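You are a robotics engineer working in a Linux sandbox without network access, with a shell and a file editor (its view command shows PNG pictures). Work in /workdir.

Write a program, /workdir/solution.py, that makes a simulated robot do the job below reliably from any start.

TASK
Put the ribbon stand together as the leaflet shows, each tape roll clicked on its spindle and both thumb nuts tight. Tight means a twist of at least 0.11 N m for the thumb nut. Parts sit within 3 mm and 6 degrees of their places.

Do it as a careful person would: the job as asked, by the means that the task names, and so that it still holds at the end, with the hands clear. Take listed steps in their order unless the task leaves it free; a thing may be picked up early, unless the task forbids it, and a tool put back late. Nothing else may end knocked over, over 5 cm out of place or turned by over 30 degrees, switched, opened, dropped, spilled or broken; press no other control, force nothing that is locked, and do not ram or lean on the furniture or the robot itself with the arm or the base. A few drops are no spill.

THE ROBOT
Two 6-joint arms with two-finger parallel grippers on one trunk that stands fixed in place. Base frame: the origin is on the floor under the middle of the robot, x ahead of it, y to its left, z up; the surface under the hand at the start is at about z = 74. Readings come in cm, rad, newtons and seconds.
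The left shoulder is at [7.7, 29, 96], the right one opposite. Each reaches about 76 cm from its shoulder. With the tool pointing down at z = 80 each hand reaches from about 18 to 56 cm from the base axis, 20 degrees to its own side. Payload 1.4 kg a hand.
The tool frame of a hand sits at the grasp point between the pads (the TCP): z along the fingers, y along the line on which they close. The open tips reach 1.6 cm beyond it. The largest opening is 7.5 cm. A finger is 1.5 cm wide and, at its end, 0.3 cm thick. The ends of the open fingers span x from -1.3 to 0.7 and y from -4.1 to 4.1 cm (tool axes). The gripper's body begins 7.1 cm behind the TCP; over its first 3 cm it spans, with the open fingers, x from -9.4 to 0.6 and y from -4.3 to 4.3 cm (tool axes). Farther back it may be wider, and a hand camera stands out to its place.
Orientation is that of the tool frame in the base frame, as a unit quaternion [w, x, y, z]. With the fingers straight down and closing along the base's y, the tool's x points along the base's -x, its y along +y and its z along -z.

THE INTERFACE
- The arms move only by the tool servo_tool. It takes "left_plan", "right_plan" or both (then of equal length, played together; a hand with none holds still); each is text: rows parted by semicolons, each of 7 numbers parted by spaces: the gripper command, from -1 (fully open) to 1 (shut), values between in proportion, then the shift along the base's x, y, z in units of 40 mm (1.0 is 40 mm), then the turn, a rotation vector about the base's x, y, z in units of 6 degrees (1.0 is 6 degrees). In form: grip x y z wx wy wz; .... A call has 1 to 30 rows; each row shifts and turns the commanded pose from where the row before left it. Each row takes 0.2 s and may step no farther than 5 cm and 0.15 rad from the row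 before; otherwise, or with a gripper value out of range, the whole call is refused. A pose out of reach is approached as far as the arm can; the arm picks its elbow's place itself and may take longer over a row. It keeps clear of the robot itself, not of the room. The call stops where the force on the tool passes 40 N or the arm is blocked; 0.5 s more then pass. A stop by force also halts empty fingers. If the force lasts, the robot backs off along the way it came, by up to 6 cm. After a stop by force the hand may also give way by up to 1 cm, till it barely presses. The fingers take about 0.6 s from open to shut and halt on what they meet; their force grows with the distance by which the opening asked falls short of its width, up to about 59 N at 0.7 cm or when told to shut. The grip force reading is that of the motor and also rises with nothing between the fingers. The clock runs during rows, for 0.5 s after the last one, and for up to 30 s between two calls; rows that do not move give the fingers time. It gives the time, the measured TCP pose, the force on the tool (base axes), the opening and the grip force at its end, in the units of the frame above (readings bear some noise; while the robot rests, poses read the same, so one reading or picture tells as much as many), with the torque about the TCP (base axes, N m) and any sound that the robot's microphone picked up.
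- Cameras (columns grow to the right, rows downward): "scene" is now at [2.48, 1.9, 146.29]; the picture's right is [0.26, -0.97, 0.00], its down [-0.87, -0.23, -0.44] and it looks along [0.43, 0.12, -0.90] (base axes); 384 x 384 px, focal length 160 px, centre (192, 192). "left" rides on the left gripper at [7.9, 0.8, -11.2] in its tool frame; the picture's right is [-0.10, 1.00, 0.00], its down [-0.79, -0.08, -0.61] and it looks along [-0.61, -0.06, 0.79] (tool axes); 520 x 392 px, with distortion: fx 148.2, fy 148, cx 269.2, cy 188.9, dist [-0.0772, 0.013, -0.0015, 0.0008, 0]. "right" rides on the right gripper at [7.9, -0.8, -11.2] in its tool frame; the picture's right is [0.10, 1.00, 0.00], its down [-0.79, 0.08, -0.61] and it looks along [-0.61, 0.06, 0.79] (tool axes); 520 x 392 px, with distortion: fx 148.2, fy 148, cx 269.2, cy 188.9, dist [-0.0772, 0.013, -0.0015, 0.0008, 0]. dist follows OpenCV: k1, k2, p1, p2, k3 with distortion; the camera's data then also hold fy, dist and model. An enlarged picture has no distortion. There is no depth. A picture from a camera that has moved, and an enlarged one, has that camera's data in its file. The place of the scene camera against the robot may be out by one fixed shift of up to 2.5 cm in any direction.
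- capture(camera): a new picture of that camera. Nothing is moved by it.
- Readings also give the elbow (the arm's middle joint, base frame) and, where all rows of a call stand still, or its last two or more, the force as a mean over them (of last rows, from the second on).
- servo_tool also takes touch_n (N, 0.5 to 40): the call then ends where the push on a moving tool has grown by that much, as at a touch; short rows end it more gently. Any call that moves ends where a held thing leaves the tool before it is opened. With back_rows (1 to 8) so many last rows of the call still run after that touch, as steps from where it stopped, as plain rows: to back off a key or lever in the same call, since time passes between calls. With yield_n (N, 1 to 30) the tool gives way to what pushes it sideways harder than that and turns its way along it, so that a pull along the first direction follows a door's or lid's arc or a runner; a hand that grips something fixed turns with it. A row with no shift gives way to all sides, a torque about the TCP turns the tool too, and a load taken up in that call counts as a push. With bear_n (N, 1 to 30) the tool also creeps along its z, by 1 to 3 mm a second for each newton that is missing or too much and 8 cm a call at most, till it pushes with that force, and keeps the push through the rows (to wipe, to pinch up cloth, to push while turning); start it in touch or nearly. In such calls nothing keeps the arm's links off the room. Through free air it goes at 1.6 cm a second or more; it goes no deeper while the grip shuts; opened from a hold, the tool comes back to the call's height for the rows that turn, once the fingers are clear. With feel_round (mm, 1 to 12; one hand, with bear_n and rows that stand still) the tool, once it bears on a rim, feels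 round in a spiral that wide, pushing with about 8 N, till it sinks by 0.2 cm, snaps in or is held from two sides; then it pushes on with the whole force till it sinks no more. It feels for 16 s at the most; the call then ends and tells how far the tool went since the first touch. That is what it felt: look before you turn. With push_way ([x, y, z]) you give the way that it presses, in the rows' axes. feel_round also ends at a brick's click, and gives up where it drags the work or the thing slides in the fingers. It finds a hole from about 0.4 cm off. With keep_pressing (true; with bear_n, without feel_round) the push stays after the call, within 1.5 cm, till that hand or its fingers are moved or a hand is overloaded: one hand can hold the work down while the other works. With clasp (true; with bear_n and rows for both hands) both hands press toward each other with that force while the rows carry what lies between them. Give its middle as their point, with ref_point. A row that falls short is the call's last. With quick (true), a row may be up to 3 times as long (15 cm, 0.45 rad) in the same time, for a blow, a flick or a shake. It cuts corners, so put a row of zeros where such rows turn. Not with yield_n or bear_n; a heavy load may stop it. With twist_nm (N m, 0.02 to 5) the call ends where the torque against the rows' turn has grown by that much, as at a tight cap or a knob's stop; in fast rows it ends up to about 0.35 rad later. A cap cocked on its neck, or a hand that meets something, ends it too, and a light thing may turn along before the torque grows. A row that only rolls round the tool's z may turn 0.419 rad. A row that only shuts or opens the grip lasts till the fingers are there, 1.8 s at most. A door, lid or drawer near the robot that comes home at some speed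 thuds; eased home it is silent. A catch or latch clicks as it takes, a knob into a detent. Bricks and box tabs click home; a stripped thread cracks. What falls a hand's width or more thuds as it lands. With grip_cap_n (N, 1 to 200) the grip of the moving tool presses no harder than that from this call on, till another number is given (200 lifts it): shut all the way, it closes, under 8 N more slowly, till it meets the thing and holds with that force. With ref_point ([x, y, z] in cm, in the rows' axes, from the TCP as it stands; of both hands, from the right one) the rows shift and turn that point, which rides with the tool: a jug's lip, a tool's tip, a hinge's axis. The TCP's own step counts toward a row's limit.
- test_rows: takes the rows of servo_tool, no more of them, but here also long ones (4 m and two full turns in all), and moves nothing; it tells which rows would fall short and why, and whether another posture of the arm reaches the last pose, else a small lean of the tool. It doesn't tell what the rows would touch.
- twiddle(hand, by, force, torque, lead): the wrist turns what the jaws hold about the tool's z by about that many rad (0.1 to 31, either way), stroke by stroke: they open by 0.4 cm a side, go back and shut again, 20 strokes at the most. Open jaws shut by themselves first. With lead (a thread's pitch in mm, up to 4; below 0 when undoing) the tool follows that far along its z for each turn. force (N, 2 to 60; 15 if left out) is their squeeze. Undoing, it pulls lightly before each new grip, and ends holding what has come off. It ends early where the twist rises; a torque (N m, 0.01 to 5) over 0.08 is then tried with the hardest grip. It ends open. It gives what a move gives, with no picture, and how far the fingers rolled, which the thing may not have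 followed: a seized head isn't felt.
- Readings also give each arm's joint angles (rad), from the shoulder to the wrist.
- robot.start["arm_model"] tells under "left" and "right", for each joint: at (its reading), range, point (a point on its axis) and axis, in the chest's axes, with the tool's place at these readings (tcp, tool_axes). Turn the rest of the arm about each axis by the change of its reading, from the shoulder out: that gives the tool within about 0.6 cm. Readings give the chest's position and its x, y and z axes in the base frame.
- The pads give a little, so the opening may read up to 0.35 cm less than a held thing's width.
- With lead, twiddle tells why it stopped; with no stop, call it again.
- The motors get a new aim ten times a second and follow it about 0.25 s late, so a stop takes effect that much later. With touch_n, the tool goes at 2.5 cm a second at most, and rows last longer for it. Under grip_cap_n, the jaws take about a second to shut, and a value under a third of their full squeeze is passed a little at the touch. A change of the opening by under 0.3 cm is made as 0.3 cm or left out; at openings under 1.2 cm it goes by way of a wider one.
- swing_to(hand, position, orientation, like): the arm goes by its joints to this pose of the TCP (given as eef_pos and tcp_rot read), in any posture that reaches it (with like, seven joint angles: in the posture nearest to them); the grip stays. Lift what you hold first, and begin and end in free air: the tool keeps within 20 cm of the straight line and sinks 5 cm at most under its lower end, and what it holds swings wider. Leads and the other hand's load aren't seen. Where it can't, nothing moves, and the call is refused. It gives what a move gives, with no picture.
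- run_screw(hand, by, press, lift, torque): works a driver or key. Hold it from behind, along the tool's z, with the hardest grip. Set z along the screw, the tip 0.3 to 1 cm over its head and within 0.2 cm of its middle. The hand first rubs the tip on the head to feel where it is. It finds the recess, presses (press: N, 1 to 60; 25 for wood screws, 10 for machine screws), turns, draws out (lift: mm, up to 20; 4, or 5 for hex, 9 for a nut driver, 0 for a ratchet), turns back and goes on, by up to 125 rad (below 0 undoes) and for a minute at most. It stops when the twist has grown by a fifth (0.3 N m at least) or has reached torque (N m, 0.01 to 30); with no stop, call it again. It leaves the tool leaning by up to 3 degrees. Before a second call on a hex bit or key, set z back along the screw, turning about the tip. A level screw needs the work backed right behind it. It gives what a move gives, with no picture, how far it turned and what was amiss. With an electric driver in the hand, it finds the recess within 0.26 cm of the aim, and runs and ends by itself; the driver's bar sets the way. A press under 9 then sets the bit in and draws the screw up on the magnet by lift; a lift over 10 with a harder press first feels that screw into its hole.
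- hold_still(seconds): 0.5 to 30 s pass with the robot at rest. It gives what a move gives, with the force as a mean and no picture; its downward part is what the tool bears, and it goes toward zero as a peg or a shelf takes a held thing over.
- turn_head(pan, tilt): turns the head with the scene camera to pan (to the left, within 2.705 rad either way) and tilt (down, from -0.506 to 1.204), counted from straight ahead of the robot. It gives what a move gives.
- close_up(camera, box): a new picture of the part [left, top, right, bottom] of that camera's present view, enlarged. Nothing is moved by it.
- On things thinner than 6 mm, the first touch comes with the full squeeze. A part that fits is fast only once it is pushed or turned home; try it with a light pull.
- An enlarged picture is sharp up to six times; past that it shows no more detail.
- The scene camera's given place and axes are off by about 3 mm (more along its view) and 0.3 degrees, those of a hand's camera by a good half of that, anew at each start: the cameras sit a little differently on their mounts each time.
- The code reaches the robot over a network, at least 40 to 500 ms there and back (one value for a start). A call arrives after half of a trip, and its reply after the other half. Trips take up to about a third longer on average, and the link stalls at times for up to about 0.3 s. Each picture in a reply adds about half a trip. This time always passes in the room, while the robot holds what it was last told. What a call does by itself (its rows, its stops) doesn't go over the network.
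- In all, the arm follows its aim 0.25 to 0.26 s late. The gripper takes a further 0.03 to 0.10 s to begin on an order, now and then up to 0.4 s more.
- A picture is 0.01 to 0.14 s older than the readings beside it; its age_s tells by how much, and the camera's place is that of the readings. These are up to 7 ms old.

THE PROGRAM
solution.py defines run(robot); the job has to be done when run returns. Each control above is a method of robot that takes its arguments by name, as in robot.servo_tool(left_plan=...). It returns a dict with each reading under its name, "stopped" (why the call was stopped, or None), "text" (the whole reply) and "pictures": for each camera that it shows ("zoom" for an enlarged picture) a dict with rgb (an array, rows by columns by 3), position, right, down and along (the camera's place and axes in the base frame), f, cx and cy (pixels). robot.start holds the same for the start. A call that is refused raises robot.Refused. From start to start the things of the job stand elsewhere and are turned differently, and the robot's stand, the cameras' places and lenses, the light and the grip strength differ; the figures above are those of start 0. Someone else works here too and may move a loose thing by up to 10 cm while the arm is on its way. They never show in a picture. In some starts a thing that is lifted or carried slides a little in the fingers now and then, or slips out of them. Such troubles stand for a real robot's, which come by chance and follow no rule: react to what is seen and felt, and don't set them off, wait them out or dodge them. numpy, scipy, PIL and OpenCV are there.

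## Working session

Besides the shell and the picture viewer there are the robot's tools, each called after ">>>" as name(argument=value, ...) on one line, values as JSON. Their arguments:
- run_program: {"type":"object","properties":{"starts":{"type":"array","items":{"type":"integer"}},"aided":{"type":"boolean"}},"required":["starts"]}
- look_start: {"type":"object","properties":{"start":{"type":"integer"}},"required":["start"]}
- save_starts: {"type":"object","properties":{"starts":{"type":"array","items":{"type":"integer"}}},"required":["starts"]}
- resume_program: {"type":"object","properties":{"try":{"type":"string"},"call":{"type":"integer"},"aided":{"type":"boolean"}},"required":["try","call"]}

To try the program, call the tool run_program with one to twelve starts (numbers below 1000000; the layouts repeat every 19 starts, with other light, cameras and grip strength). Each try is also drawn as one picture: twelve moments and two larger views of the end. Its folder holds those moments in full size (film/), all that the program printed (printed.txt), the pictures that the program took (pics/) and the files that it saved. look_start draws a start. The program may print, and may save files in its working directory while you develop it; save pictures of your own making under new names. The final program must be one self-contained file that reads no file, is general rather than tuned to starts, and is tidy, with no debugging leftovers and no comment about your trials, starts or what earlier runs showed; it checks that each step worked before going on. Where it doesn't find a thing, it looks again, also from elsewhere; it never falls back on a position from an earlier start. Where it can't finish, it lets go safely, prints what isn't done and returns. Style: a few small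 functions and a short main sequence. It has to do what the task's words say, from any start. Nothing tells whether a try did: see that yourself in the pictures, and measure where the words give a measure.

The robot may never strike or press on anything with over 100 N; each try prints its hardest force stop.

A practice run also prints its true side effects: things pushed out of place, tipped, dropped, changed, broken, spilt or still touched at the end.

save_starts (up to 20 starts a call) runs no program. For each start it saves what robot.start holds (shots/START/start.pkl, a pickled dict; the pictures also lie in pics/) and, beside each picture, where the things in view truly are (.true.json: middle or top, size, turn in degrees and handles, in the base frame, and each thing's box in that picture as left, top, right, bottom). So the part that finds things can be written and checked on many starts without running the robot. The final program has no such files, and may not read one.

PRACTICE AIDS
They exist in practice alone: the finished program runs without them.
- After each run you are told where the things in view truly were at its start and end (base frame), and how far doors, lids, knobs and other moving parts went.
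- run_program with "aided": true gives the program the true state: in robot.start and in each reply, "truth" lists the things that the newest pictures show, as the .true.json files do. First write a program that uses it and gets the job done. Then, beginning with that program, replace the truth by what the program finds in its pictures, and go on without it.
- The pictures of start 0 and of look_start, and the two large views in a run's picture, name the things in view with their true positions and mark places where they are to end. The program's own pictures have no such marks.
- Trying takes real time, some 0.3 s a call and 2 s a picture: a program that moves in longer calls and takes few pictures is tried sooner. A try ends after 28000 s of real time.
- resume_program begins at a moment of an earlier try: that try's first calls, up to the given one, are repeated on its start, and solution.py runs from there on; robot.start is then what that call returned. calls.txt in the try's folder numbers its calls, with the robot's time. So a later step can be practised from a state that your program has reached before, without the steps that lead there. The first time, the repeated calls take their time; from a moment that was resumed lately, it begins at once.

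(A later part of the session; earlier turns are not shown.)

```bash
cd /workdir && ls dev dev/src runs | head -100 && wc -l dev/src/*.py && grep -A40 CRASH runs/043_start1/out.txt | tail -50
```

```text
dev:
DROPS
NONUTS
__pycache__
ak.py
build.sh
debug.py
dl.py
ef.py
kin.py
main.py
pt.py
src
sub.py
vis.py

dev/src:
1_geometry.py
2_vision.py
3_robot.py
4_survey.py
5_plan.py
6_cell.py
7_skills.py
8_main.py

runs:
002_start1
003_start17
004_start17
005_start0
005_start1
005_start2
005_start3
005_start4
005_start5
005_start6
005_start7
005_start8
005_start9
006_start1
006_start6
007_start6
008_start10
008_start1000
008_start11
008_start12
008_start13
008_start14
008_start15
008_start16
008_start17
008_start18
009_start6
010_start6
011_start6
012_start6
013_start6
014_start6
015_start6
016_start6
017_start6
018_start6
019_start6
020_start6
021_start6
022_start6
023_start6
024_start6
025_start6
026_start6
027_start6
028_start6
029_start1
030_start1
030_start6
030_start7
030_start9
031_start7
031_start9
032_start114
032_start116
032_start117
032_start118
032_start119
032_start124
032_start130
032_start132
033_start124
034_start132
035_start118
035_start119
035_start198
035_start201
035_start202
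035_start203
035_start204
035_start206
036_start204
037_start204
  214 dev/src/1_geometry.py
  124 dev/src/2_vision.py
  192 dev/src/3_robot.py
  142 dev/src/4_survey.py
  175 dev/src/5_plan.py
  177 dev/src/6_cell.py
  361 dev/src/7_skills.py
   88 dev/src/8_main.py
 1473 total
  69   89.0  CRASH Traceback (most recent call last):
  File "solution.py", line 1591, in run
    try: _run(robot)
         ~~~~^^^^^^^
  File "solution.py", line 1468, in run
    persist(cell, install, left[0], places[left[0]])
    ~~~~~~~^^^^^^^^^^^^^^^^^^^^^^^^^^^^^^^^^^^^^^^^^
  File "solution.py", line 1582, in persist
    return _persist(cell,step,*a)
  File "solution.py", line 1451, in persist
    recover(cell)
    ~~~~~~~^^^^^^
  File "solution.py", line 1519, in g
    try: r=f(*a,**k)
           ~^^^^^^^^
  File "solution.py", line 1442, in recover
    take_stock(cell)
    ~~~~~~~~~~^^^^^^
  File "solution.py", line 1519, in g
    try: r=f(*a,**k)
           ~^^^^^^^^
  File "solution.py", line 986, in take_stock
    hunt(cell, survey, part)
    ~~~~^^^^^^^^^^^^^^^^^^^^
  File "solution.py", line 1519, in g
    try: r=f(*a,**k)
           ~^^^^^^^^
  File "solution.py", line 1005, in hunt
    points += nearest([(x, y, TABLE) for x in (22, 45) for y in (-20, 5, 30)] + [np.r_[last[:2], TABLE]] * (last[Z] > TABLE), last)
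                                                                                ~~~~~~~~~~~~~~~~~~~~~~~~~^~~~~~~~~~~~~~~~~~~
TypeError: can't multiply sequence by non-int of type 'numpy.bool'

  78   89.0  END real 103
```

```bash
cd /workdir && cat dev/src/1_geometry.py dev/src/2_vision.py
```

```text
"""Puts the ribbon stand together as its leaflet shows. Lengths are in cm, angles in degrees, poses are 4 x 4."""
from collections import namedtuple
from functools import reduce

import cv2
import numpy as np
from numpy.linalg import inv, norm
from scipy.optimize import least_squares
from scipy.spatial import cKDTree
from scipy.spatial.transform import Rotation

X, Y, Z = 0, 1, 2
TABLE = 74.0


class Failed(Exception):
    """A step did not work."""


# ---------------------------------------------------------------- poses

def shift(x=0.0, y=0.0, z=0.0):
    pose = np.zeros(np.broadcast(x, y, z).shape + (4, 4)) + np.eye(4)
    pose[..., 0, 3], pose[..., 1, 3], pose[..., 2, 3] = x, y, z
    return pose


def turn(axis, angle):
    pose, angle, i, j = shift(np.zeros(np.shape(angle))), np.radians(angle), (axis + 1) % 3, (axis + 2) % 3
    pose[..., i, i] = pose[..., j, j] = np.cos(angle)
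    pose[..., j, i], pose[..., i, j] = np.sin(angle), -np.sin(angle)
    return pose


def screw(step):
    """The pose for a shift and a rotation vector."""
    pose = shift(*step[:3])
    pose[:3, :3] = Rotation.from_rotvec(step[3:], degrees=True).as_matrix()
    return pose


def between(a, b):
    """The shift and the rotation vector that lead from pose a to pose b."""
    return np.r_[(b - a)[:3, 3], Rotation.from_matrix(b[:3, :3] @ a[:3, :3].T).as_rotvec(degrees=True)]


def stepped(pose, step):
    """The pose after a shift and a turn about its own origin."""
    return shift(*pose[:3, 3]) @ screw(step) @ shift(*-pose[:3, 3]) @ pose


def moved(pose, points):
    return points @ np.swapaxes(pose[..., :3, :3], -1, -2) + pose[..., None, :3, 3]


def thinned(points, spacing):
    return points[np.unique(points // spacing, axis=0, return_index=True)[1]]


def levelled(pose, measured):
    """The pose, only shifted sideways and turned about the upright to match a measured one."""
    return stepped(pose, between(pose, measured) * (1, 1, 0, 0, 0, 1))


def heading(pose):
    return np.degrees(np.arctan2(pose[..., 1, 0], pose[..., 0, 0]))


def pointing_down(pitch=0.0):
    """A tool whose fingers point down and, by the pitch, toward +x. Its camera is on the -x side."""
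    return turn(Y, 180 - np.asarray(pitch))


# ---------------------------------------------------------------- shapes

class Prism:
    """A counterclockwise outline drawn out along z. With no height it is a mere line on an upward face."""

    def __init__(self, outline, low, high, frame=np.eye(4)):
        self.outline, self.low, self.high, self.frame = np.array(outline, float), low, high, frame
        corners = np.c_[self.outline, np.zeros(len(outline))]
        sides = np.roll(corners, -1, 0) - corners
        up = np.array([0, 0, 1.0])
        normals = np.cross(sides, up) / norm(sides, axis=1)[:, None]
        edges = []
        for corner, side, normal, before in zip(corners, sides, normals, np.roll(normals, 1, 0)):
            lines = [(corner + high * up, side, up, normal if high > low else up)]
            if high > low:
                lines += [(corner + low * up, side, -up, normal), (corner + low * up, (high - low) * up, before, normal)]
            for start, way, one, other in lines:
                count = int(norm(way) / 0.25) + 1
                edges += [(start + way * (k + 0.5) / count, way / norm(way), one, other) for k in range(count)]
        self.edges = moved_edges(frame, np.array(edges))

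    def cloud(self):
        points, middle = self.edges[:, 0], self.edges[:, 0].mean(0)
        inward = (middle - points) @ self.frame[:3, :2] @ self.frame[:3, :2].T
        return np.vstack([points + share * inward for share in np.arange(0, 1, 0.2)])

    def hides(self, eye, points):
        """Which of the points this prism hides from the eye."""
        eye, points = moved(inv(self.frame), eye[None]), moved(inv(self.frame), points)
        rays = points - eye
        ends = np.clip(np.sort((np.array([self.low, self.high]) - eye[0, 2]) / (rays[:, 2:] + 1e-9)), 0, 1)
        corner = self.outline - eye[0, :2]
        side = np.roll(corner, -1, 0) - corner
        across = rays[:, :1] * side[:, 1] - rays[:, 1:2] * side[:, 0] + 1e-12
        on_ray = (corner[:, 0] * side[:, 1] - corner[:, 1] * side[:, 0]) / across
        on_side = (corner[:, 0] * rays[:, 1:2] - corner[:, 1] * rays[:, :1]) / across
        beyond = (on_side >= 0) & (on_side < 1) & (on_ray > ends[:, :1])
        return (ends[:, 0] < ends[:, 1]) & ((beyond.sum(1) % 2 == 1) | (beyond & (on_ray < ends[:, 1:])).any(1))


def moved_edges(pose, edges):
    """An edge sample holds a point, the edge's direction and the normals of the two faces that meet there."""
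    edges = edges @ pose[:3, :3].T
    edges[:, 0] += pose[:3, 3]
    return edges


def circle(radius, count=48):
    angles = np.linspace(0, 2 * np.pi, count, endpoint=False)
    return np.c_[np.cos(angles), np.sin(angles)] * np.reshape(radius, (-1, 1))


def rectangle(x, y):
    return np.array([(x, y), (-x, y), (-x, -y), (x, -y)])


def rounded(x, y, radius):
    arc = circle(radius, 24)
    return np.vstack([np.roll(arc, -6 * k, 0)[:7] + corner for k, corner in enumerate(rectangle(x - radius, y - radius))])


def rings(height, *radii, frame=np.eye(4)):
    return [Prism(circle(radius), height, height, frame) for radius in radii]


def spindle_shape(z):
    return [Prism(circle(r), z + low, z + high) for r, low, high in
            ((0.275, -0.5, 0), (1.6, 0, 0.25), (1.25, 0.25, 2.2), (0.275, 2.3, 2.8))]


UPRIGHT = turn(X, 90)
SLOTS, POSTS, ROW = (-11.2, -7.6, -4.0), (1.8, 9.3), 0.5
PLATE, POST_TOP, TRAY_TOP = 2.2, 8.6, 1.8
CHEEK = [(-3, -1.2), (3, -1.2), (3, 0), (4.7, 0), (4.3, 3.2), (2.7, 5.1), (1.85, 5.1), (1.65, 4.9), (1.65, 3.65), (0.95, 3.65),
         (0.95, 4.9), (0.75, 5.1), (-0.15, 5.1), (-2.3, 2.7), (-4.2, 2.7), (-4.6, 4.3), (-5.0, 4.3), (-5.2, 4.1), (-5.2, 3.3),
         (-6.0, 3.3), (-6.0, 4.1), (-6.2, 4.3), (-6.5, 4.3), (-6.5, 0), (-3, 0)]
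BAR_NOTCH = [(-0.78, 0), (-0.58, 0.2), (-0.58, 1.05), (0.58, 1.05), (0.58, 0.2), (0.78, 0)]
BAR = [(-4.9, 0), *((x + u, v) for x in (-3.6, 0, 3.6) for u, v in BAR_NOTCH), (4.9, 0), (4.9, 2.6), (-4.9, 2.6)]
ROLL = [Prism(circle(2.9), 0, 1.9), *rings(1.9, 1.47), *rings(0, 1.47, frame=turn(X, 180))]
SHAPES = {
    "base": [Prism(rounded(13.46, 6.46, 1.2), 0.2, PLATE),
             *(Prism(rectangle(0.67, 3.17) + (x, ROW), PLATE, PLATE) for x in SLOTS),
             *(Prism(circle(r) + (x, ROW), low, high) for x in POSTS for r, low, high in ((0.5, PLATE, 7.3), (0.3, 7.4, POST_TOP)))],
    "tray": [Prism(rounded(7.8, 14.8, 1.0), 0, TRAY_TOP)],
    "cheek": [Prism(CHEEK, -0.5, 0.5, UPRIGHT)],
    "bar": [Prism(BAR, -0.293, 0.293, UPRIGHT), Prism(rectangle(4.9, 0.32), 2.6, 3)],
    "spindle": spindle_shape(0),
    "roll": ROLL,
    "reel": ROLL + spindle_shape(-0.25),
    "spool": [Prism(circle(2.9), 0, 0.12), Prism(circle(2.76), 0.12, 2.08), Prism(circle(2.9), 2.08, 2.2),
              *rings(2.2, 1.71), *rings(2.05, 0.57)],
    "ring": [Prism(circle(2.0), 0, 0.8), *rings(0.8, 0.62), *rings(0, 0.62, frame=turn(X, 180))],
    "nut": [Prism(circle(np.tile([1.52, 1.45, 1.42, 1.45], 12)), 0.42, 1.6), Prism(circle(1.16), 0, 0.42)],
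}
SHAPES.update({"flat cheek": SHAPES["cheek"], "flat bar": SHAPES["bar"]})
ROBOT_PLATE = Prism(rectangle(6, 60) + (10, 0), 79.3, 85.3)
CLOUDS = {kind: thinned(np.vstack([prism.cloud() for prism in prisms]), 0.35) for kind, prisms in SHAPES.items()}


class Part:
    """A thing of the job. The parts that ride on it move with it."""

    def __init__(self, name, kind, colour):
        self.name, self.kind, self.colour = name, kind, colour
        self.pose, self.found, self.host, self.riders = np.eye(4), False, None, []

    def move_to(self, pose):
        for rider in self.riders:
            rider.move_to(pose @ inv(self.pose) @ rider.pose)
        self.pose = pose

    def ride_on(self, host):
        if self.host:
            self.host.riders.remove(self)
        if host:
            host.riders.append(self)
        self.host = host

    def lose(self):
        self.ride_on(None)
        self.found = False

    def middle(self, pose):
        return moved(pose, CLOUDS[self.kind]).mean(0)

    def size(self):
        return norm(CLOUDS[self.kind] - CLOUDS[self.kind].mean(0), axis=1).max()

    def edges(self):
        """Its own and its riders' edge samples, in its own frame."""
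        return np.vstack([prism.edges for prism in SHAPES[self.kind]] +
                         [moved_edges(inv(self.pose) @ rider.pose, rider.edges()) for rider in self.riders])

    def cloud(self):
        """Points all over it and its riders, in its own frame."""
        return np.vstack([CLOUDS[self.kind]] + [moved(inv(self.pose) @ rider.pose, rider.cloud()) for rider in self.riders])

    def solids(self, pose):
        """Its own and its riders' solid prisms with their poses, if it stood at this pose."""
        return [(prism, pose) for prism in SHAPES[self.kind] if prism.high > prism.low] + \
               [solid for rider in self.riders for solid in rider.solids(pose @ inv(self.pose) @ rider.pose)]

# ---------------------------------------------------------------- measuring in pictures

def camera_pose(picture):
    pose = shift(*picture["position"])
    pose[:3, :3] = Rotation.from_matrix(np.c_[picture["right"], picture["down"], picture["along"]]).as_matrix()
    return pose


def sample(image, pixels):
    u, v = np.moveaxis(np.float32(pixels - 0.5), -1, 0)
    return cv2.remap(image, u, v, cv2.INTER_LINEAR)


class View:
    """An undistorted picture, the pose of its camera, what of the robot is before it, and the direction of the edges in it."""

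    def __init__(self, picture, pose, fingers=()):
        self.rgb, self.pose, self.blinds = np.float32(picture["rgb"]), pose, [(ROBOT_PLATE, shift(0.5)), *fingers]
        self.focal, self.centre = picture["f"], np.array([picture["cx"], picture["cy"]])
        tones = cv2.GaussianBlur(np.sqrt(self.rgb + 8), (0, 0), 1.0)
        tones += tones - tones.mean(2, keepdims=True)
        du, dv = cv2.Sobel(tones, -1, 1, 0), cv2.Sobel(tones, -1, 0, 1)
        uu, vv, uv = (du * du).sum(2), (dv * dv).sum(2), (du * dv).sum(2)
        self.grain = np.dstack([uu - vv, 2 * uv]) / (uu + vv + 6 * np.median(uu + vv) + 0.3)[..., None]

    def pixels(self, points, pose=np.eye(4)):
        local = moved(inv(self.pose) @ pose, points)
        return self.centre + self.focal * local[..., :2] / np.maximum(local[..., 2:], 0.1)

    def shows(self, pixels, border=4):
        return ((pixels > border) & (pixels < np.array(self.rgb.shape[1::-1]) - border)).all(-1)

    def visible(self, edges, pose, solids):
        """An even choice of the edge samples that show in this picture if their part stands at this pose."""
        points, _, one, other = np.swapaxes(moved_edges(pose, edges), 0, 1)
        eye, pixels, bend = self.pose[:3, 3], self.pixels(points), (one * other).sum(1)
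        front = [((eye - points) * normal).sum(1) > 0 for normal in (one, other)]
        keep = np.flatnonzero(self.shows(pixels) & ((front[0] ^ front[1]) | front[0] & ((bend < 0.8) | (bend > 0.9999))))
        keep = keep[np.unique(pixels[keep] // 5 @ (1, 1000), return_index=True)[1]]
        for prism, place in solids + self.blinds:
            lifted = points[keep] + 0.04 * (one + other)[keep]
            keep = keep[~prism.hides(inv(place)[:3] @ self.pose[:, 3], moved(inv(place), lifted))]
        return edges[keep]

    def traces(self, edges, poses):
        """Where the samples fall at the first pose, their normals, and their shifts toward the other poses."""
        pixels = self.pixels(edges[:, 0], poses)
        ways = self.pixels(edges[:, 0] + 0.01 * edges[:, 1], poses[0]) - pixels[0]
        return pixels[0], ways[:, ::-1] * (1, -1) / (norm(ways, axis=1)[:, None] + 1e-9), pixels[1:] - pixels[0]

    def agreement(self, pixels, normals, blur):
        """How well edges with these normals agree with the picture at these pixels, from -1 to 1."""
        doubled = np.c_[normals[:, 0] ** 2 - normals[:, 1] ** 2, 2 * normals[:, 0] * normals[:, 1]]
        return np.einsum("sni,ni->sn", sample(cv2.GaussianBlur(self.grain, (0, 0), blur), pixels), np.float32(doubled))

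    def nearest_edges(self, pixels, normals, reach):
        """How far along each normal the picture's edge lies, and how much to trust it."""
        steps = np.arange(-reach - 2, reach + 2.1, 0.5)
        lines = pixels + steps[:, None, None] * normals
        colours = sum(sample(self.rgb, lines + side * normals[:, ::-1] * (1, -1)) for side in (-1.5, 0, 1.5))
        slopes = norm(colours[3:] + colours[2:-1] - colours[1:-2] - colours[:-3], axis=2)
        steps, each = steps[1:-2] + 0.25, np.arange(len(pixels))
        peaks = (slopes[1:-1] >= slopes[2:]) & (slopes[1:-1] >= slopes[:-2])
        best = 1 + (peaks * slopes[1:-1] * np.exp(-(steps[1:-1, None] / reach) ** 2)).argmax(0)
        before, peak, after = (slopes[best + k, each] for k in (-1, 0, 1))
        offsets = steps[best] + np.clip(0.25 * (before - after) / np.minimum(before - 2 * peak + after, -1e-6), -0.5, 0.5)
        trust = self.agreement((pixels + offsets[:, None] * normals)[None], normals, 0.7)[0]
        return offsets, np.clip(trust, 0, 1) * peaks[best - 1, each]


def doubt(pose, *sources):
    """The spread of a pose in its own frame. A source is a frame with the spreads along and about its axes."""
    total = np.eye(6) * 1e-6
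    for frame, spreads in sources:
        local = inv(pose) @ frame
        steps = np.array([between(np.eye(4), local @ screw(step) @ inv(local)) for step in 0.01 * np.diag(spreads)]) / 0.01
        total += steps.T @ steps
    return np.linalg.cholesky(total)


def balance(normals):
    """Weights that give a few edges of one direction nearly as much say as many of another."""
    weights = 1 / (((normals @ normals.T) ** 8).sum(1) + 0.05 * len(normals))
    return weights / weights.mean()


def fit(views, part, pose, spread, others=()):
    """Lays the part's edges on those in the pictures. Gives its pose and the share of its edges that were found."""
    edges, random, guess = part.edges(), np.random.default_rng(0), np.zeros(6)

    def visible():
        here = pose @ screw(spread @ guess)
        shown = [(view, view.visible(edges, here, part.solids(here) + list(others))) for view in views]
        return [(view, some) for view, some in shown if len(some) >= 15]

    def traces(shown):
        poses = np.array([pose @ screw(spread @ (guess + step)) for step in 0.01 * np.eye(7, 6, -1)])
        for view, some in shown:
            pixels, normals, shifts = view.traces(some, poses)
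            yield view, pixels, normals, shifts / 0.01, (shifts * normals).sum(2).T / 0.01, balance(normals)

    scale, shown = np.inf, visible()
    while shown and scale > 2.5:
        lines = list(traces([(view, some[::len(some) // 300 + 1]) for view, some in shown]))
        slopes = np.vstack([line[4] * np.sqrt(line[5])[:, None] for line in lines])
        effect = slopes.T @ slopes / len(slopes)
        steps = random.normal(size=(1500, 6)) @ np.linalg.cholesky(1.5 * inv(np.eye(6) + effect / scale ** 2)).T
        steps[0], scale = 0, min(scale, np.sqrt(np.trace(effect))) * 0.42
        scores = sum(view.agreement(pixels + np.tensordot(steps, shifts, 1), normals, np.clip(scale / 2, 1, 12)) @ weights
                     for view, pixels, normals, shifts, _, weights in lines)
        guess += steps[np.argmax(scores / (scores.std() + 1e-9) - 0.08 * ((guess + steps) ** 2).sum(1))]
    shown, found = visible(), 0.0
    for reach in (5, 4, 3, 2, 2) if shown else ():
        lines = [(slopes, weights, *view.nearest_edges(pixels, normals, reach)) for view, pixels, normals, _, slopes, weights in traces(shown)]
        slopes, weights, offsets, trust = (np.concatenate(column) for column in zip(*lines))
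        step = np.zeros(6)
        for _ in range(4):
            misses = offsets - slopes @ step
            weighted = slopes.T * weights * trust / (1 + (3 * misses / reach) ** 2) * min(4, 300 / len(trust))
            step = np.linalg.solve(weighted @ slopes + np.eye(6), weighted @ offsets - guess)
        guess += step
        found = np.average((trust > 0.3) & (abs(misses) < 1.5), weights=weights)
    return pose @ screw(spread @ guess), found
```

```bash
cd /workdir && cat dev/src/3_robot.py dev/src/4_survey.py
```

```text
# ---------------------------------------------------------------- the robot

LINKS = (((6, -30, 96), Z), ((2, 0, 0), Y), ((0, 0, 26.4), Y), ((-6, 0, 24.5), Y), ((0, 0, 7.4), X), ((0, 0, 0), Y))
TOOL = shift(4.4, 16.63, 0) @ turn(X, -90)
LIMITS = np.array([(-147, -87, 25, -88, 2, -118), (171, 118, 174, 88, 177, 118)])
FINGER = Prism([(0.75, 1.65), (-0.5, 1.65), (-8.4, -7), (0.75, -7)], -0.6, 0.6, UPRIGHT)
ELBOW, WIDE_OPEN = 2, 7.5
SLACK = np.array([1.0, 1.0, 20, 2.5, 2.5, 2.5])
AT_EASE = np.repeat((-0.3, -0.75), 3), (0.3, 0.3, 6, 0.75, 0.75, 0.75)


class Link:
    """The line to the robot, with its latest readings."""

    def __init__(self, robot):
        self.robot, self.readings, self.snaps = robot, dict(robot.start), 0

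    def call(self, name, **arguments):
        reply = getattr(self.robot, name)(**arguments)
        self.readings.update(reply)
        self.snaps += "snap" in str(reply.get("heard"))
        return reply

    def zoom(self, camera, eye, point, radius):
        """An enlarged picture of the ball round a point, from a camera that stands at the pose eye."""
        lens, local = self.robot.start["pictures"][camera], inv(eye) @ np.r_[point, 1]
        scale, size = lens["f"] / max(local[2], 1), np.array(lens["rgb"].shape[1::-1])
        half = np.clip(scale * radius, 32, size.min() / 2) * size / size.min()
        middle = np.clip((lens["cx"], lens["cy"]) + scale * local[:2], half, size - half)
        box = [int(value) for value in (*(middle - half), *(middle + half))]
        return self.call("close_up", camera=camera, box=box)["pictures"]["zoom"]


class Arm:
    """One arm. Its poses are true ones: the readings, corrected by the measured joint offsets and camera mount."""

    def __init__(self, link, side):
        self.link, self.side, self.opening = link, side, WIDE_OPEN
        self.mirror = np.diag([1, -1 if side == "left" else 1, 1, 1])
        self.offsets, self.mount, self.load, self.hold, self.width = np.zeros(6), np.eye(4), None, np.eye(4), 0.0
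        self.command = self.read_pose()
        self.eye = inv(self.command) @ camera_pose(link.robot.start["pictures"][side])

    def reading(self, name):
        return np.array(self.link.readings[f"{self.side}_{name}"], float)

    def read_joints(self):
        return np.degrees(np.delete(self.reading("joint angles"), 2))

    def read_pose(self):
        pose = shift(*self.reading("eef_pos"))
        pose[:3, :3] = Rotation.from_quat(np.roll(self.reading("tcp_rot"), -1)).as_matrix()
        return pose

    def joints(self):
        return self.read_joints() + self.offsets

    def correction(self, read_joints):
        return self.forward(read_joints + self.offsets) @ inv(self.forward(read_joints))

    def pose(self):
        return self.correction(self.read_joints()) @ self.read_pose()

    def lead(self):
        """How far the commanded pose is ahead of the tool. The arm is soft and pushes in proportion."""
        return between(self.read_pose(), self.command)

    def forward(self, joints, links=6, end=TOOL):
        pose = np.eye(4)
        for k, (place, axis) in enumerate(LINKS[:links]):
            pose = pose @ shift(*place) @ turn(axis, joints[..., k])
        return self.mirror @ pose @ end @ self.mirror

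    def inverse(self, pose):
        """The joint angles for this pose of the tool. Beyond its reach the arm points that way, nearly straight."""
        wrist = shift(-6, 30, -96) @ self.mirror @ pose @ self.mirror @ inv(TOOL)
        pan = np.arctan2(wrist[..., 1, 3], wrist[..., 0, 3])
        wrist = turn(Z, -np.degrees(pan)) @ wrist
        slope = np.arctan2(wrist[..., 0, 1], wrist[..., 2, 1]) % (2 * np.pi)
        out, up = wrist[..., 0, 3] - 2 - 7.4 * np.sin(slope), wrist[..., 2, 3] - 7.4 * np.cos(slope)
        upper, fore = 26.4, np.hypot(6, 24.5)
        bend = np.arccos(np.clip((out ** 2 + up ** 2 - upper ** 2 - fore ** 2) / (2 * upper * fore), -1, 0.983))
        shoulder = np.arctan2(out, up) - np.arctan2(fore * np.sin(bend), upper + fore * np.cos(bend))
        elbow = bend + np.arctan2(6, 24.5)
        swing, roll = np.arccos(np.clip(wrist[..., 1, 1], -1, 1)), np.arctan2(wrist[..., 1, 0], -wrist[..., 1, 2])
        return np.degrees(np.stack([pan, shoulder, elbow, slope - shoulder - elbow, swing, roll], -1))

    def camera(self):
        return self.pose() @ self.eye @ self.mount

    def look(self, point, radius):
        picture = self.link.zoom(self.side, self.camera(), point, radius)
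        fingers = [(FINGER, self.pose() @ shift(y=side * (self.reading("grip_width") / 2 + 0.55))) for side in (-1, 1)]
        return View(picture, self.correction(self.read_joints()) @ camera_pose(picture) @ self.mount, fingers)

    def play(self, steps, **options):
        """Plays steps of shift and rotation vector. Gives the last reply."""
        grip = 1 - 2 * self.opening / WIDE_OPEN
        rows = [" ".join(f"{value:.5f}" for value in (grip, *step[:3] / 4, *step[3:] / 6)) for step in steps]
        for first in range(0, len(rows), 30):
            reply = self.link.call("servo_tool", **{f"{self.side}_plan": ";".join(rows[first:first + 30])}, **options)
            cut_short = reply["stopped"] or "out of reach" in reply["text"]
            self.command = self.read_pose() if cut_short else reduce(stepped, steps[first:first + 30], self.command)
            if reply["stopped"]:
                break
        if self.read_joints()[ELBOW] < 55:
            self.come_to_rest()
        return reply

    def come_to_rest(self):
        for _ in range(4):
            joints = self.read_joints()
            self.link.call("hold_still", seconds=0.5)
            if abs(self.read_joints() - joints).max() < 0.3:
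                break

    def glide(self, joints, pace=1.0):
        """Goes through free air to these joint angles. A stretched arm is hard to control, so the elbow stays bent."""
        joints = joints + max(42 - joints[ELBOW], 0) * np.array([0, -0.5, 1, -0.5, 0, 0])
        start, end = self.read_joints(), np.clip(joints - self.offsets, *LIMITS)
        for count in range(1 + int(abs(end - start)[ELBOW] / 7), 200):
            shares = np.linspace(0, 1, count + 1)[:, None]
            poses = self.forward(start + (end - start) * (shares - 0.07 * np.sin(2 * np.pi * shares)))
            steps = np.array([between(a, b) for a, b in zip(poses, poses[1:])])
            if (norm(steps.reshape(-1, 2, 3), axis=2) < np.array([4.5, 8.4]) * pace).all():
                break
        if self.play(steps)["stopped"]:
            raise Failed(f"the {self.side} arm was stopped on its way")
        self.command = self.read_pose()

    def rise(self, height, pace=0.4):
        self.glide(self.inverse(shift(z=height) @ self.pose()), pace)

    def nudge(self, step, **options):
        """Moves by a short shift and rotation vector. Gives the reply."""
        step = (np.reshape(step, (2, 3)) @ self.correction(self.read_joints())[:3, :3]).ravel()
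        count = int(max(norm(step[:3]) / 1.5, norm(step[3:]) / 4)) + 1
        return self.play([step / count] * count, **options)

    def steer(self, error):
        """A step that works off this error against the joints' friction, but never pushes hard sideways."""
        lead = self.lead()
        return np.clip(lead + 0.75 * error + 0.05 * np.sign(error) * (abs(error) > 0.07), -SLACK, SLACK) - lead

    def relax(self):
        """Stops pushing on what the tool touches."""
        excess = self.lead() - np.clip(self.lead(), *AT_EASE)
        if norm(excess) > 0.15:
            self.nudge(-excess)

    def settle(self, goal, tolerance):
        """Brings the tool to a nearby pose in free air."""
        for _ in range(6):
            error = between(self.pose(), goal)
            if norm(error / (1, 1, 3, 8, 8, 8)) < tolerance:
                break
            self.nudge(self.steer(error))

    def lower(self, goal, stride, tolerance=np.inf, push=1.5):
        """Goes down to the goal, or till the tool trails its command by push. Gives the height left above the goal."""
        free, waits = max(self.lead()[Z], 0), 0
        for _ in range(24):
            error, behind = between(self.pose(), goal), free - self.lead()[Z]
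            if error[Z] > -0.1 or behind > push:
                break
            waits = waits + 1 if waits < 3 and norm(error[:2]) > tolerance else 0
            step = self.steer(error)
            step[Z] = -0.02 if waits else max(error[Z] - 0.5 * max(behind - 0.5, 0), -stride)
            reply = self.nudge(step)
            if reply["stopped"] or "robot's body" in reply["text"]:
                return -error[Z]
        if behind > 0.8:
            self.relax()
        return -error[Z]

    def wiggle(self, radius):
        """Presses down lightly and feels round in a spiral."""
        angles = np.linspace(0, 8 * np.pi, 26)
        radii = radius * np.minimum(0.45 + angles / 30, (8 * np.pi - angles) / 4)
        path = np.c_[radii * np.cos(angles), radii * np.sin(angles), np.full(26, -0.5), np.zeros((26, 3))]
        self.play(np.diff(path, axis=0, prepend=0))

    def holds(self):
        return abs(self.reading("grip_width") - self.width) < 0.5 * self.width

    def grip(self, opening, **options):
        """Moves the fingers. Gives the width they stop at."""
        self.opening = min(opening, WIDE_OPEN)
        self.play(np.zeros((1, 6)), **options)
        return float(self.reading("grip_width"))


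# ---------------------------------------------------------------- finding things on the table

CELL = 1 / 3
GRID = np.stack(np.meshgrid(np.arange(10, 90, CELL), np.arange(-55, 65, CELL), TABLE + 2, indexing="ij"), -1)[:, :, 0]
HUES = {"blue": (221, 10), "wood": (30, 8), "yellow": (46, 8), "pink": (336, 12), "purple": (267, 15), "teal": (185, 15),
        "red": (2, 11), "green": (128, 25)}
ANY_ATTITUDE = np.array([turn(Z, yaw) @ turn(Y, pitch) @ turn(X, roll)
                         for yaw in range(0, 360, 15) for pitch in (-20, 0, 20) for roll in range(-180, 180, 15)])


def cells(points):
    return np.clip(np.rint((points[..., :2] - GRID[0, 0, :2]) / CELL), 0, np.array(GRID.shape[:2]) - 1).astype(np.int32)


def covered(points):
    """The cells of the grid that lie among these points, seen from above."""
    return cv2.fillConvexPoly(np.zeros(GRID.shape[:2], np.uint8), cv2.convexHull(cells(points)[:, ::-1].copy()), 1) > 0


def depth(mask):
    """How far each cell lies inside the mask."""
    return CELL * cv2.distanceTransform(np.uint8(mask), cv2.DIST_L2, 5)


def grown(mask, by):
    return depth(~mask) <= by


def on_table(part, pose, sideways, about):
    """A source of doubt for a part that may have slid and turned where it stands."""
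    if part.kind in ("roll", "reel", "spindle", "spool", "ring", "nut") and abs(pose[Z, Z]) > 0.9:
        about = 15 if part.kind == "nut" else 0
    return shift(*pose[:3, 3]), (sideways, sideways, 0, 0, 0, about)


class Survey:
    """The table as seen from above, pieced together from the pictures of one camera."""

    def __init__(self, views):
        self.views, self.taken, image = views, np.zeros(GRID.shape[:2], bool), np.zeros(GRID.shape, np.float32)
        for view in views:
            pixels = view.pixels(GRID)
            image = np.where(view.shows(pixels, 1)[..., None], sample(view.rgb, pixels), image)
        near = image[(abs(GRID[..., :2] - (42, 15)) < 24).all(-1)]
        grey = np.median(near[(np.ptp(near, axis=1) < 0.3 * near.max(1)) & (near.max(1) > 0.7 * np.percentile(near, 85))], 0)
        self.hue, self.saturation, self.value = cv2.split(cv2.cvtColor(image / grey, cv2.COLOR_RGB2HSV))
        self.bare = (self.saturation < 0.25) & (self.value > 0.55)

    def coloured(self, colour):
        if colour == "black":
            return (self.saturation < 0.4) & (self.value < 0.42) & (self.value > 0)
        hue, tolerance = HUES[colour]
        return (abs((self.hue - hue + 180) % 360 - 180) < tolerance) & (self.saturation > 0.3) & (self.value > 0.25)

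    def shadow(self, part, pose):
        """The cells where the part shows if it stands at this pose."""
        eye, points = self.views[0].pose[:3, 3], moved(pose, part.cloud())
        return covered(eye + (points - eye) * (GRID[0, 0, Z] - eye[Z]) / (points[:, Z:] - eye[Z]))

    def claim(self, part):
        self.taken |= grown(self.shadow(part, part.pose), 0.5)

    def matches(self, part, mask, attitudes):
        """For each attitude of the part, where its outline best matches the mask, and how well."""
        middle = GRID[len(GRID) // 2, GRID.shape[1] // 2] * (1, 1, 0)
        for attitude in attitudes:
            points = moved(attitude, part.cloud())
            reach = int((abs(points[:, :2]).max() + 2.5) / CELL)
            window = tuple(slice(centre - reach, centre + reach + 1) for centre in cells(middle))
            apart = depth(~covered(points + middle)[window])
            inside, round_it = (np.float32(zone / zone.sum()) for zone in (apart == 0, (apart > 0.9) & (apart < 2.2)))
            score = cv2.filter2D(np.float32(mask), -1, inside - round_it) + \
                cv2.filter2D(np.float32(self.bare | self.taken) - 1, -1, 0.5 * round_it)
            yield score.max(), shift(*GRID.reshape(-1, 3)[score.argmax(), :2]) @ attitude

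    def check(self, part, pose, slack=0.15):
        """Fits the part near this pose. Gives its pose and the share of its edges that were found."""
        spread = doubt(pose, (self.views[0].pose, (slack,) * 3 + (0.1,) * 3), on_table(part, pose, 0.7, 8))
        measured, share = fit(self.views[1:] or self.views, part, pose, spread)
        return levelled(pose, measured), share

    def find(self, part, attitudes, slack=0.15):
        """Looks for the part by its colour and checks it by its edges. Gives its pose or None."""
        mask, found = self.coloured(part.colour) & ~self.taken, [(1.1, None)]
        for _ in range(3):
            best = sorted(self.matches(part, mask, attitudes), key=lambda match: -match[0])[:4]
            for score, pose in best:
                pose, share = self.check(part, pose, slack)
                found.append((share + score if score > 0.15 else 0, pose))
            if max(quality for quality, _ in found) > 1.3:
                break
            mask &= ~grown(self.shadow(part, best[0][1]), 1)
        self.quality = np.round([q for q, _ in found[1:]], 2), round(float(score), 2)  #DEV
        return max(found, key=lambda entry: entry[0])[1]

    def patches(self, part, known):
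        """The patches of the part's colour that the known parts don't explain, and the cells that they do."""
        explained, eye = np.zeros_like(self.taken), self.views[0].pose[:, 3]
        for other in known:
            if other.colour == part.colour:
                explained |= grown(self.shadow(other, other.pose), 0.4)
        for prism, place in self.views[0].blinds:
            explained |= grown(prism.hides((inv(place) @ eye)[:3], moved(inv(place), GRID.reshape(-1, 3))).reshape(explained.shape), 0.4)
        count, labels = cv2.connectedComponents(np.uint8(grown(depth(self.coloured(part.colour) & ~explained) > 0.4, 0.8)))
        patches = [depth(labels == k) > 0.4 for k in range(1, count)]
        return [patch for patch in patches if 1.5 < patch.sum() * CELL ** 2 < 8 * part.size() ** 2], explained

    def recognise(self, part, patch, explained, others):
        """The pose in which the part, in any attitude, explains this patch best, and the share of its edges that were found."""
        hull, eye, guesses, fits = covered(GRID[patch]), self.views[0].pose[:3, 3], [], []
        ray, lowest = GRID[hull].mean(0) - eye, -0.1 if part.kind in ("spool", "roll", "ring") else -2
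        for attitude in ANY_ATTITUDE[ANY_ATTITUDE[:, Z, Z] > lowest] @ shift(*-part.middle(np.eye(4))):
            for height in np.array([0, 2, 5]) + TABLE - moved(attitude, CLOUDS[part.kind])[:, Z].min():
                pose = shift(*eye + ray * (height - eye[Z]) / ray[Z]) @ attitude
                shadow = self.shadow(part, pose)
                guesses.append((np.count_nonzero(shadow & hull) / np.count_nonzero(shadow & ~explained | hull), pose))
        for overlap, pose in sorted(guesses, key=lambda guess: -guess[0])[:60:2]:
            for spreads in ((0.5, 0.5, 1.0, 9, 9, 9), (0.2, 0.2, 0.5, 3, 3, 3)):
                pose, share = fit(self.views[1:], part, pose, doubt(pose, (shift(*part.middle(pose)), spreads)), others)
            shadow = self.shadow(part, pose) & ~explained
            overlap = np.count_nonzero(shadow & hull) / np.count_nonzero(shadow | hull)
            fits.append((share + overlap - 0.3 * max(TABLE - 0.5 - moved(pose, CLOUDS[part.kind])[:, Z].min(), 0), pose))
        return max(fits, key=lambda entry: entry[0])

    def foreign(self):
        """The cells that show coloured things or printed paper which are no part of the job."""
        others = ~grown(self.taken, 1) & (GRID[..., X] > 21)
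        printed = grown((cv2.morphologyEx(self.value, cv2.MORPH_GRADIENT, np.ones((3, 3))) > 0.4) & others, 2.5) & (self.value > 1.2)
        odd = (printed | (self.saturation > 0.33) & (self.value > 0.4) & ~self.coloured("wood")) & others
        return grown(depth(grown(odd, 2)) > 4.5, 2.5)

    def strangers(self):
        """Points on the foreign things, which are taken to rise steeply from their outlines."""
        odd = self.foreign()
        return np.dstack([GRID[..., :2], TABLE + np.minimum(2 + 2 * depth(odd), 28)])[::2, ::2][odd[::2, ::2]]

    def table_top(self):
        """The cells where a thing can be put down once the parts are out of the way."""
        top = depth(grown(depth(self.bare | self.taken) > 0.7, 1.2)) > 2.2
        return top & ~grown(self.foreign(), 1.5)
```

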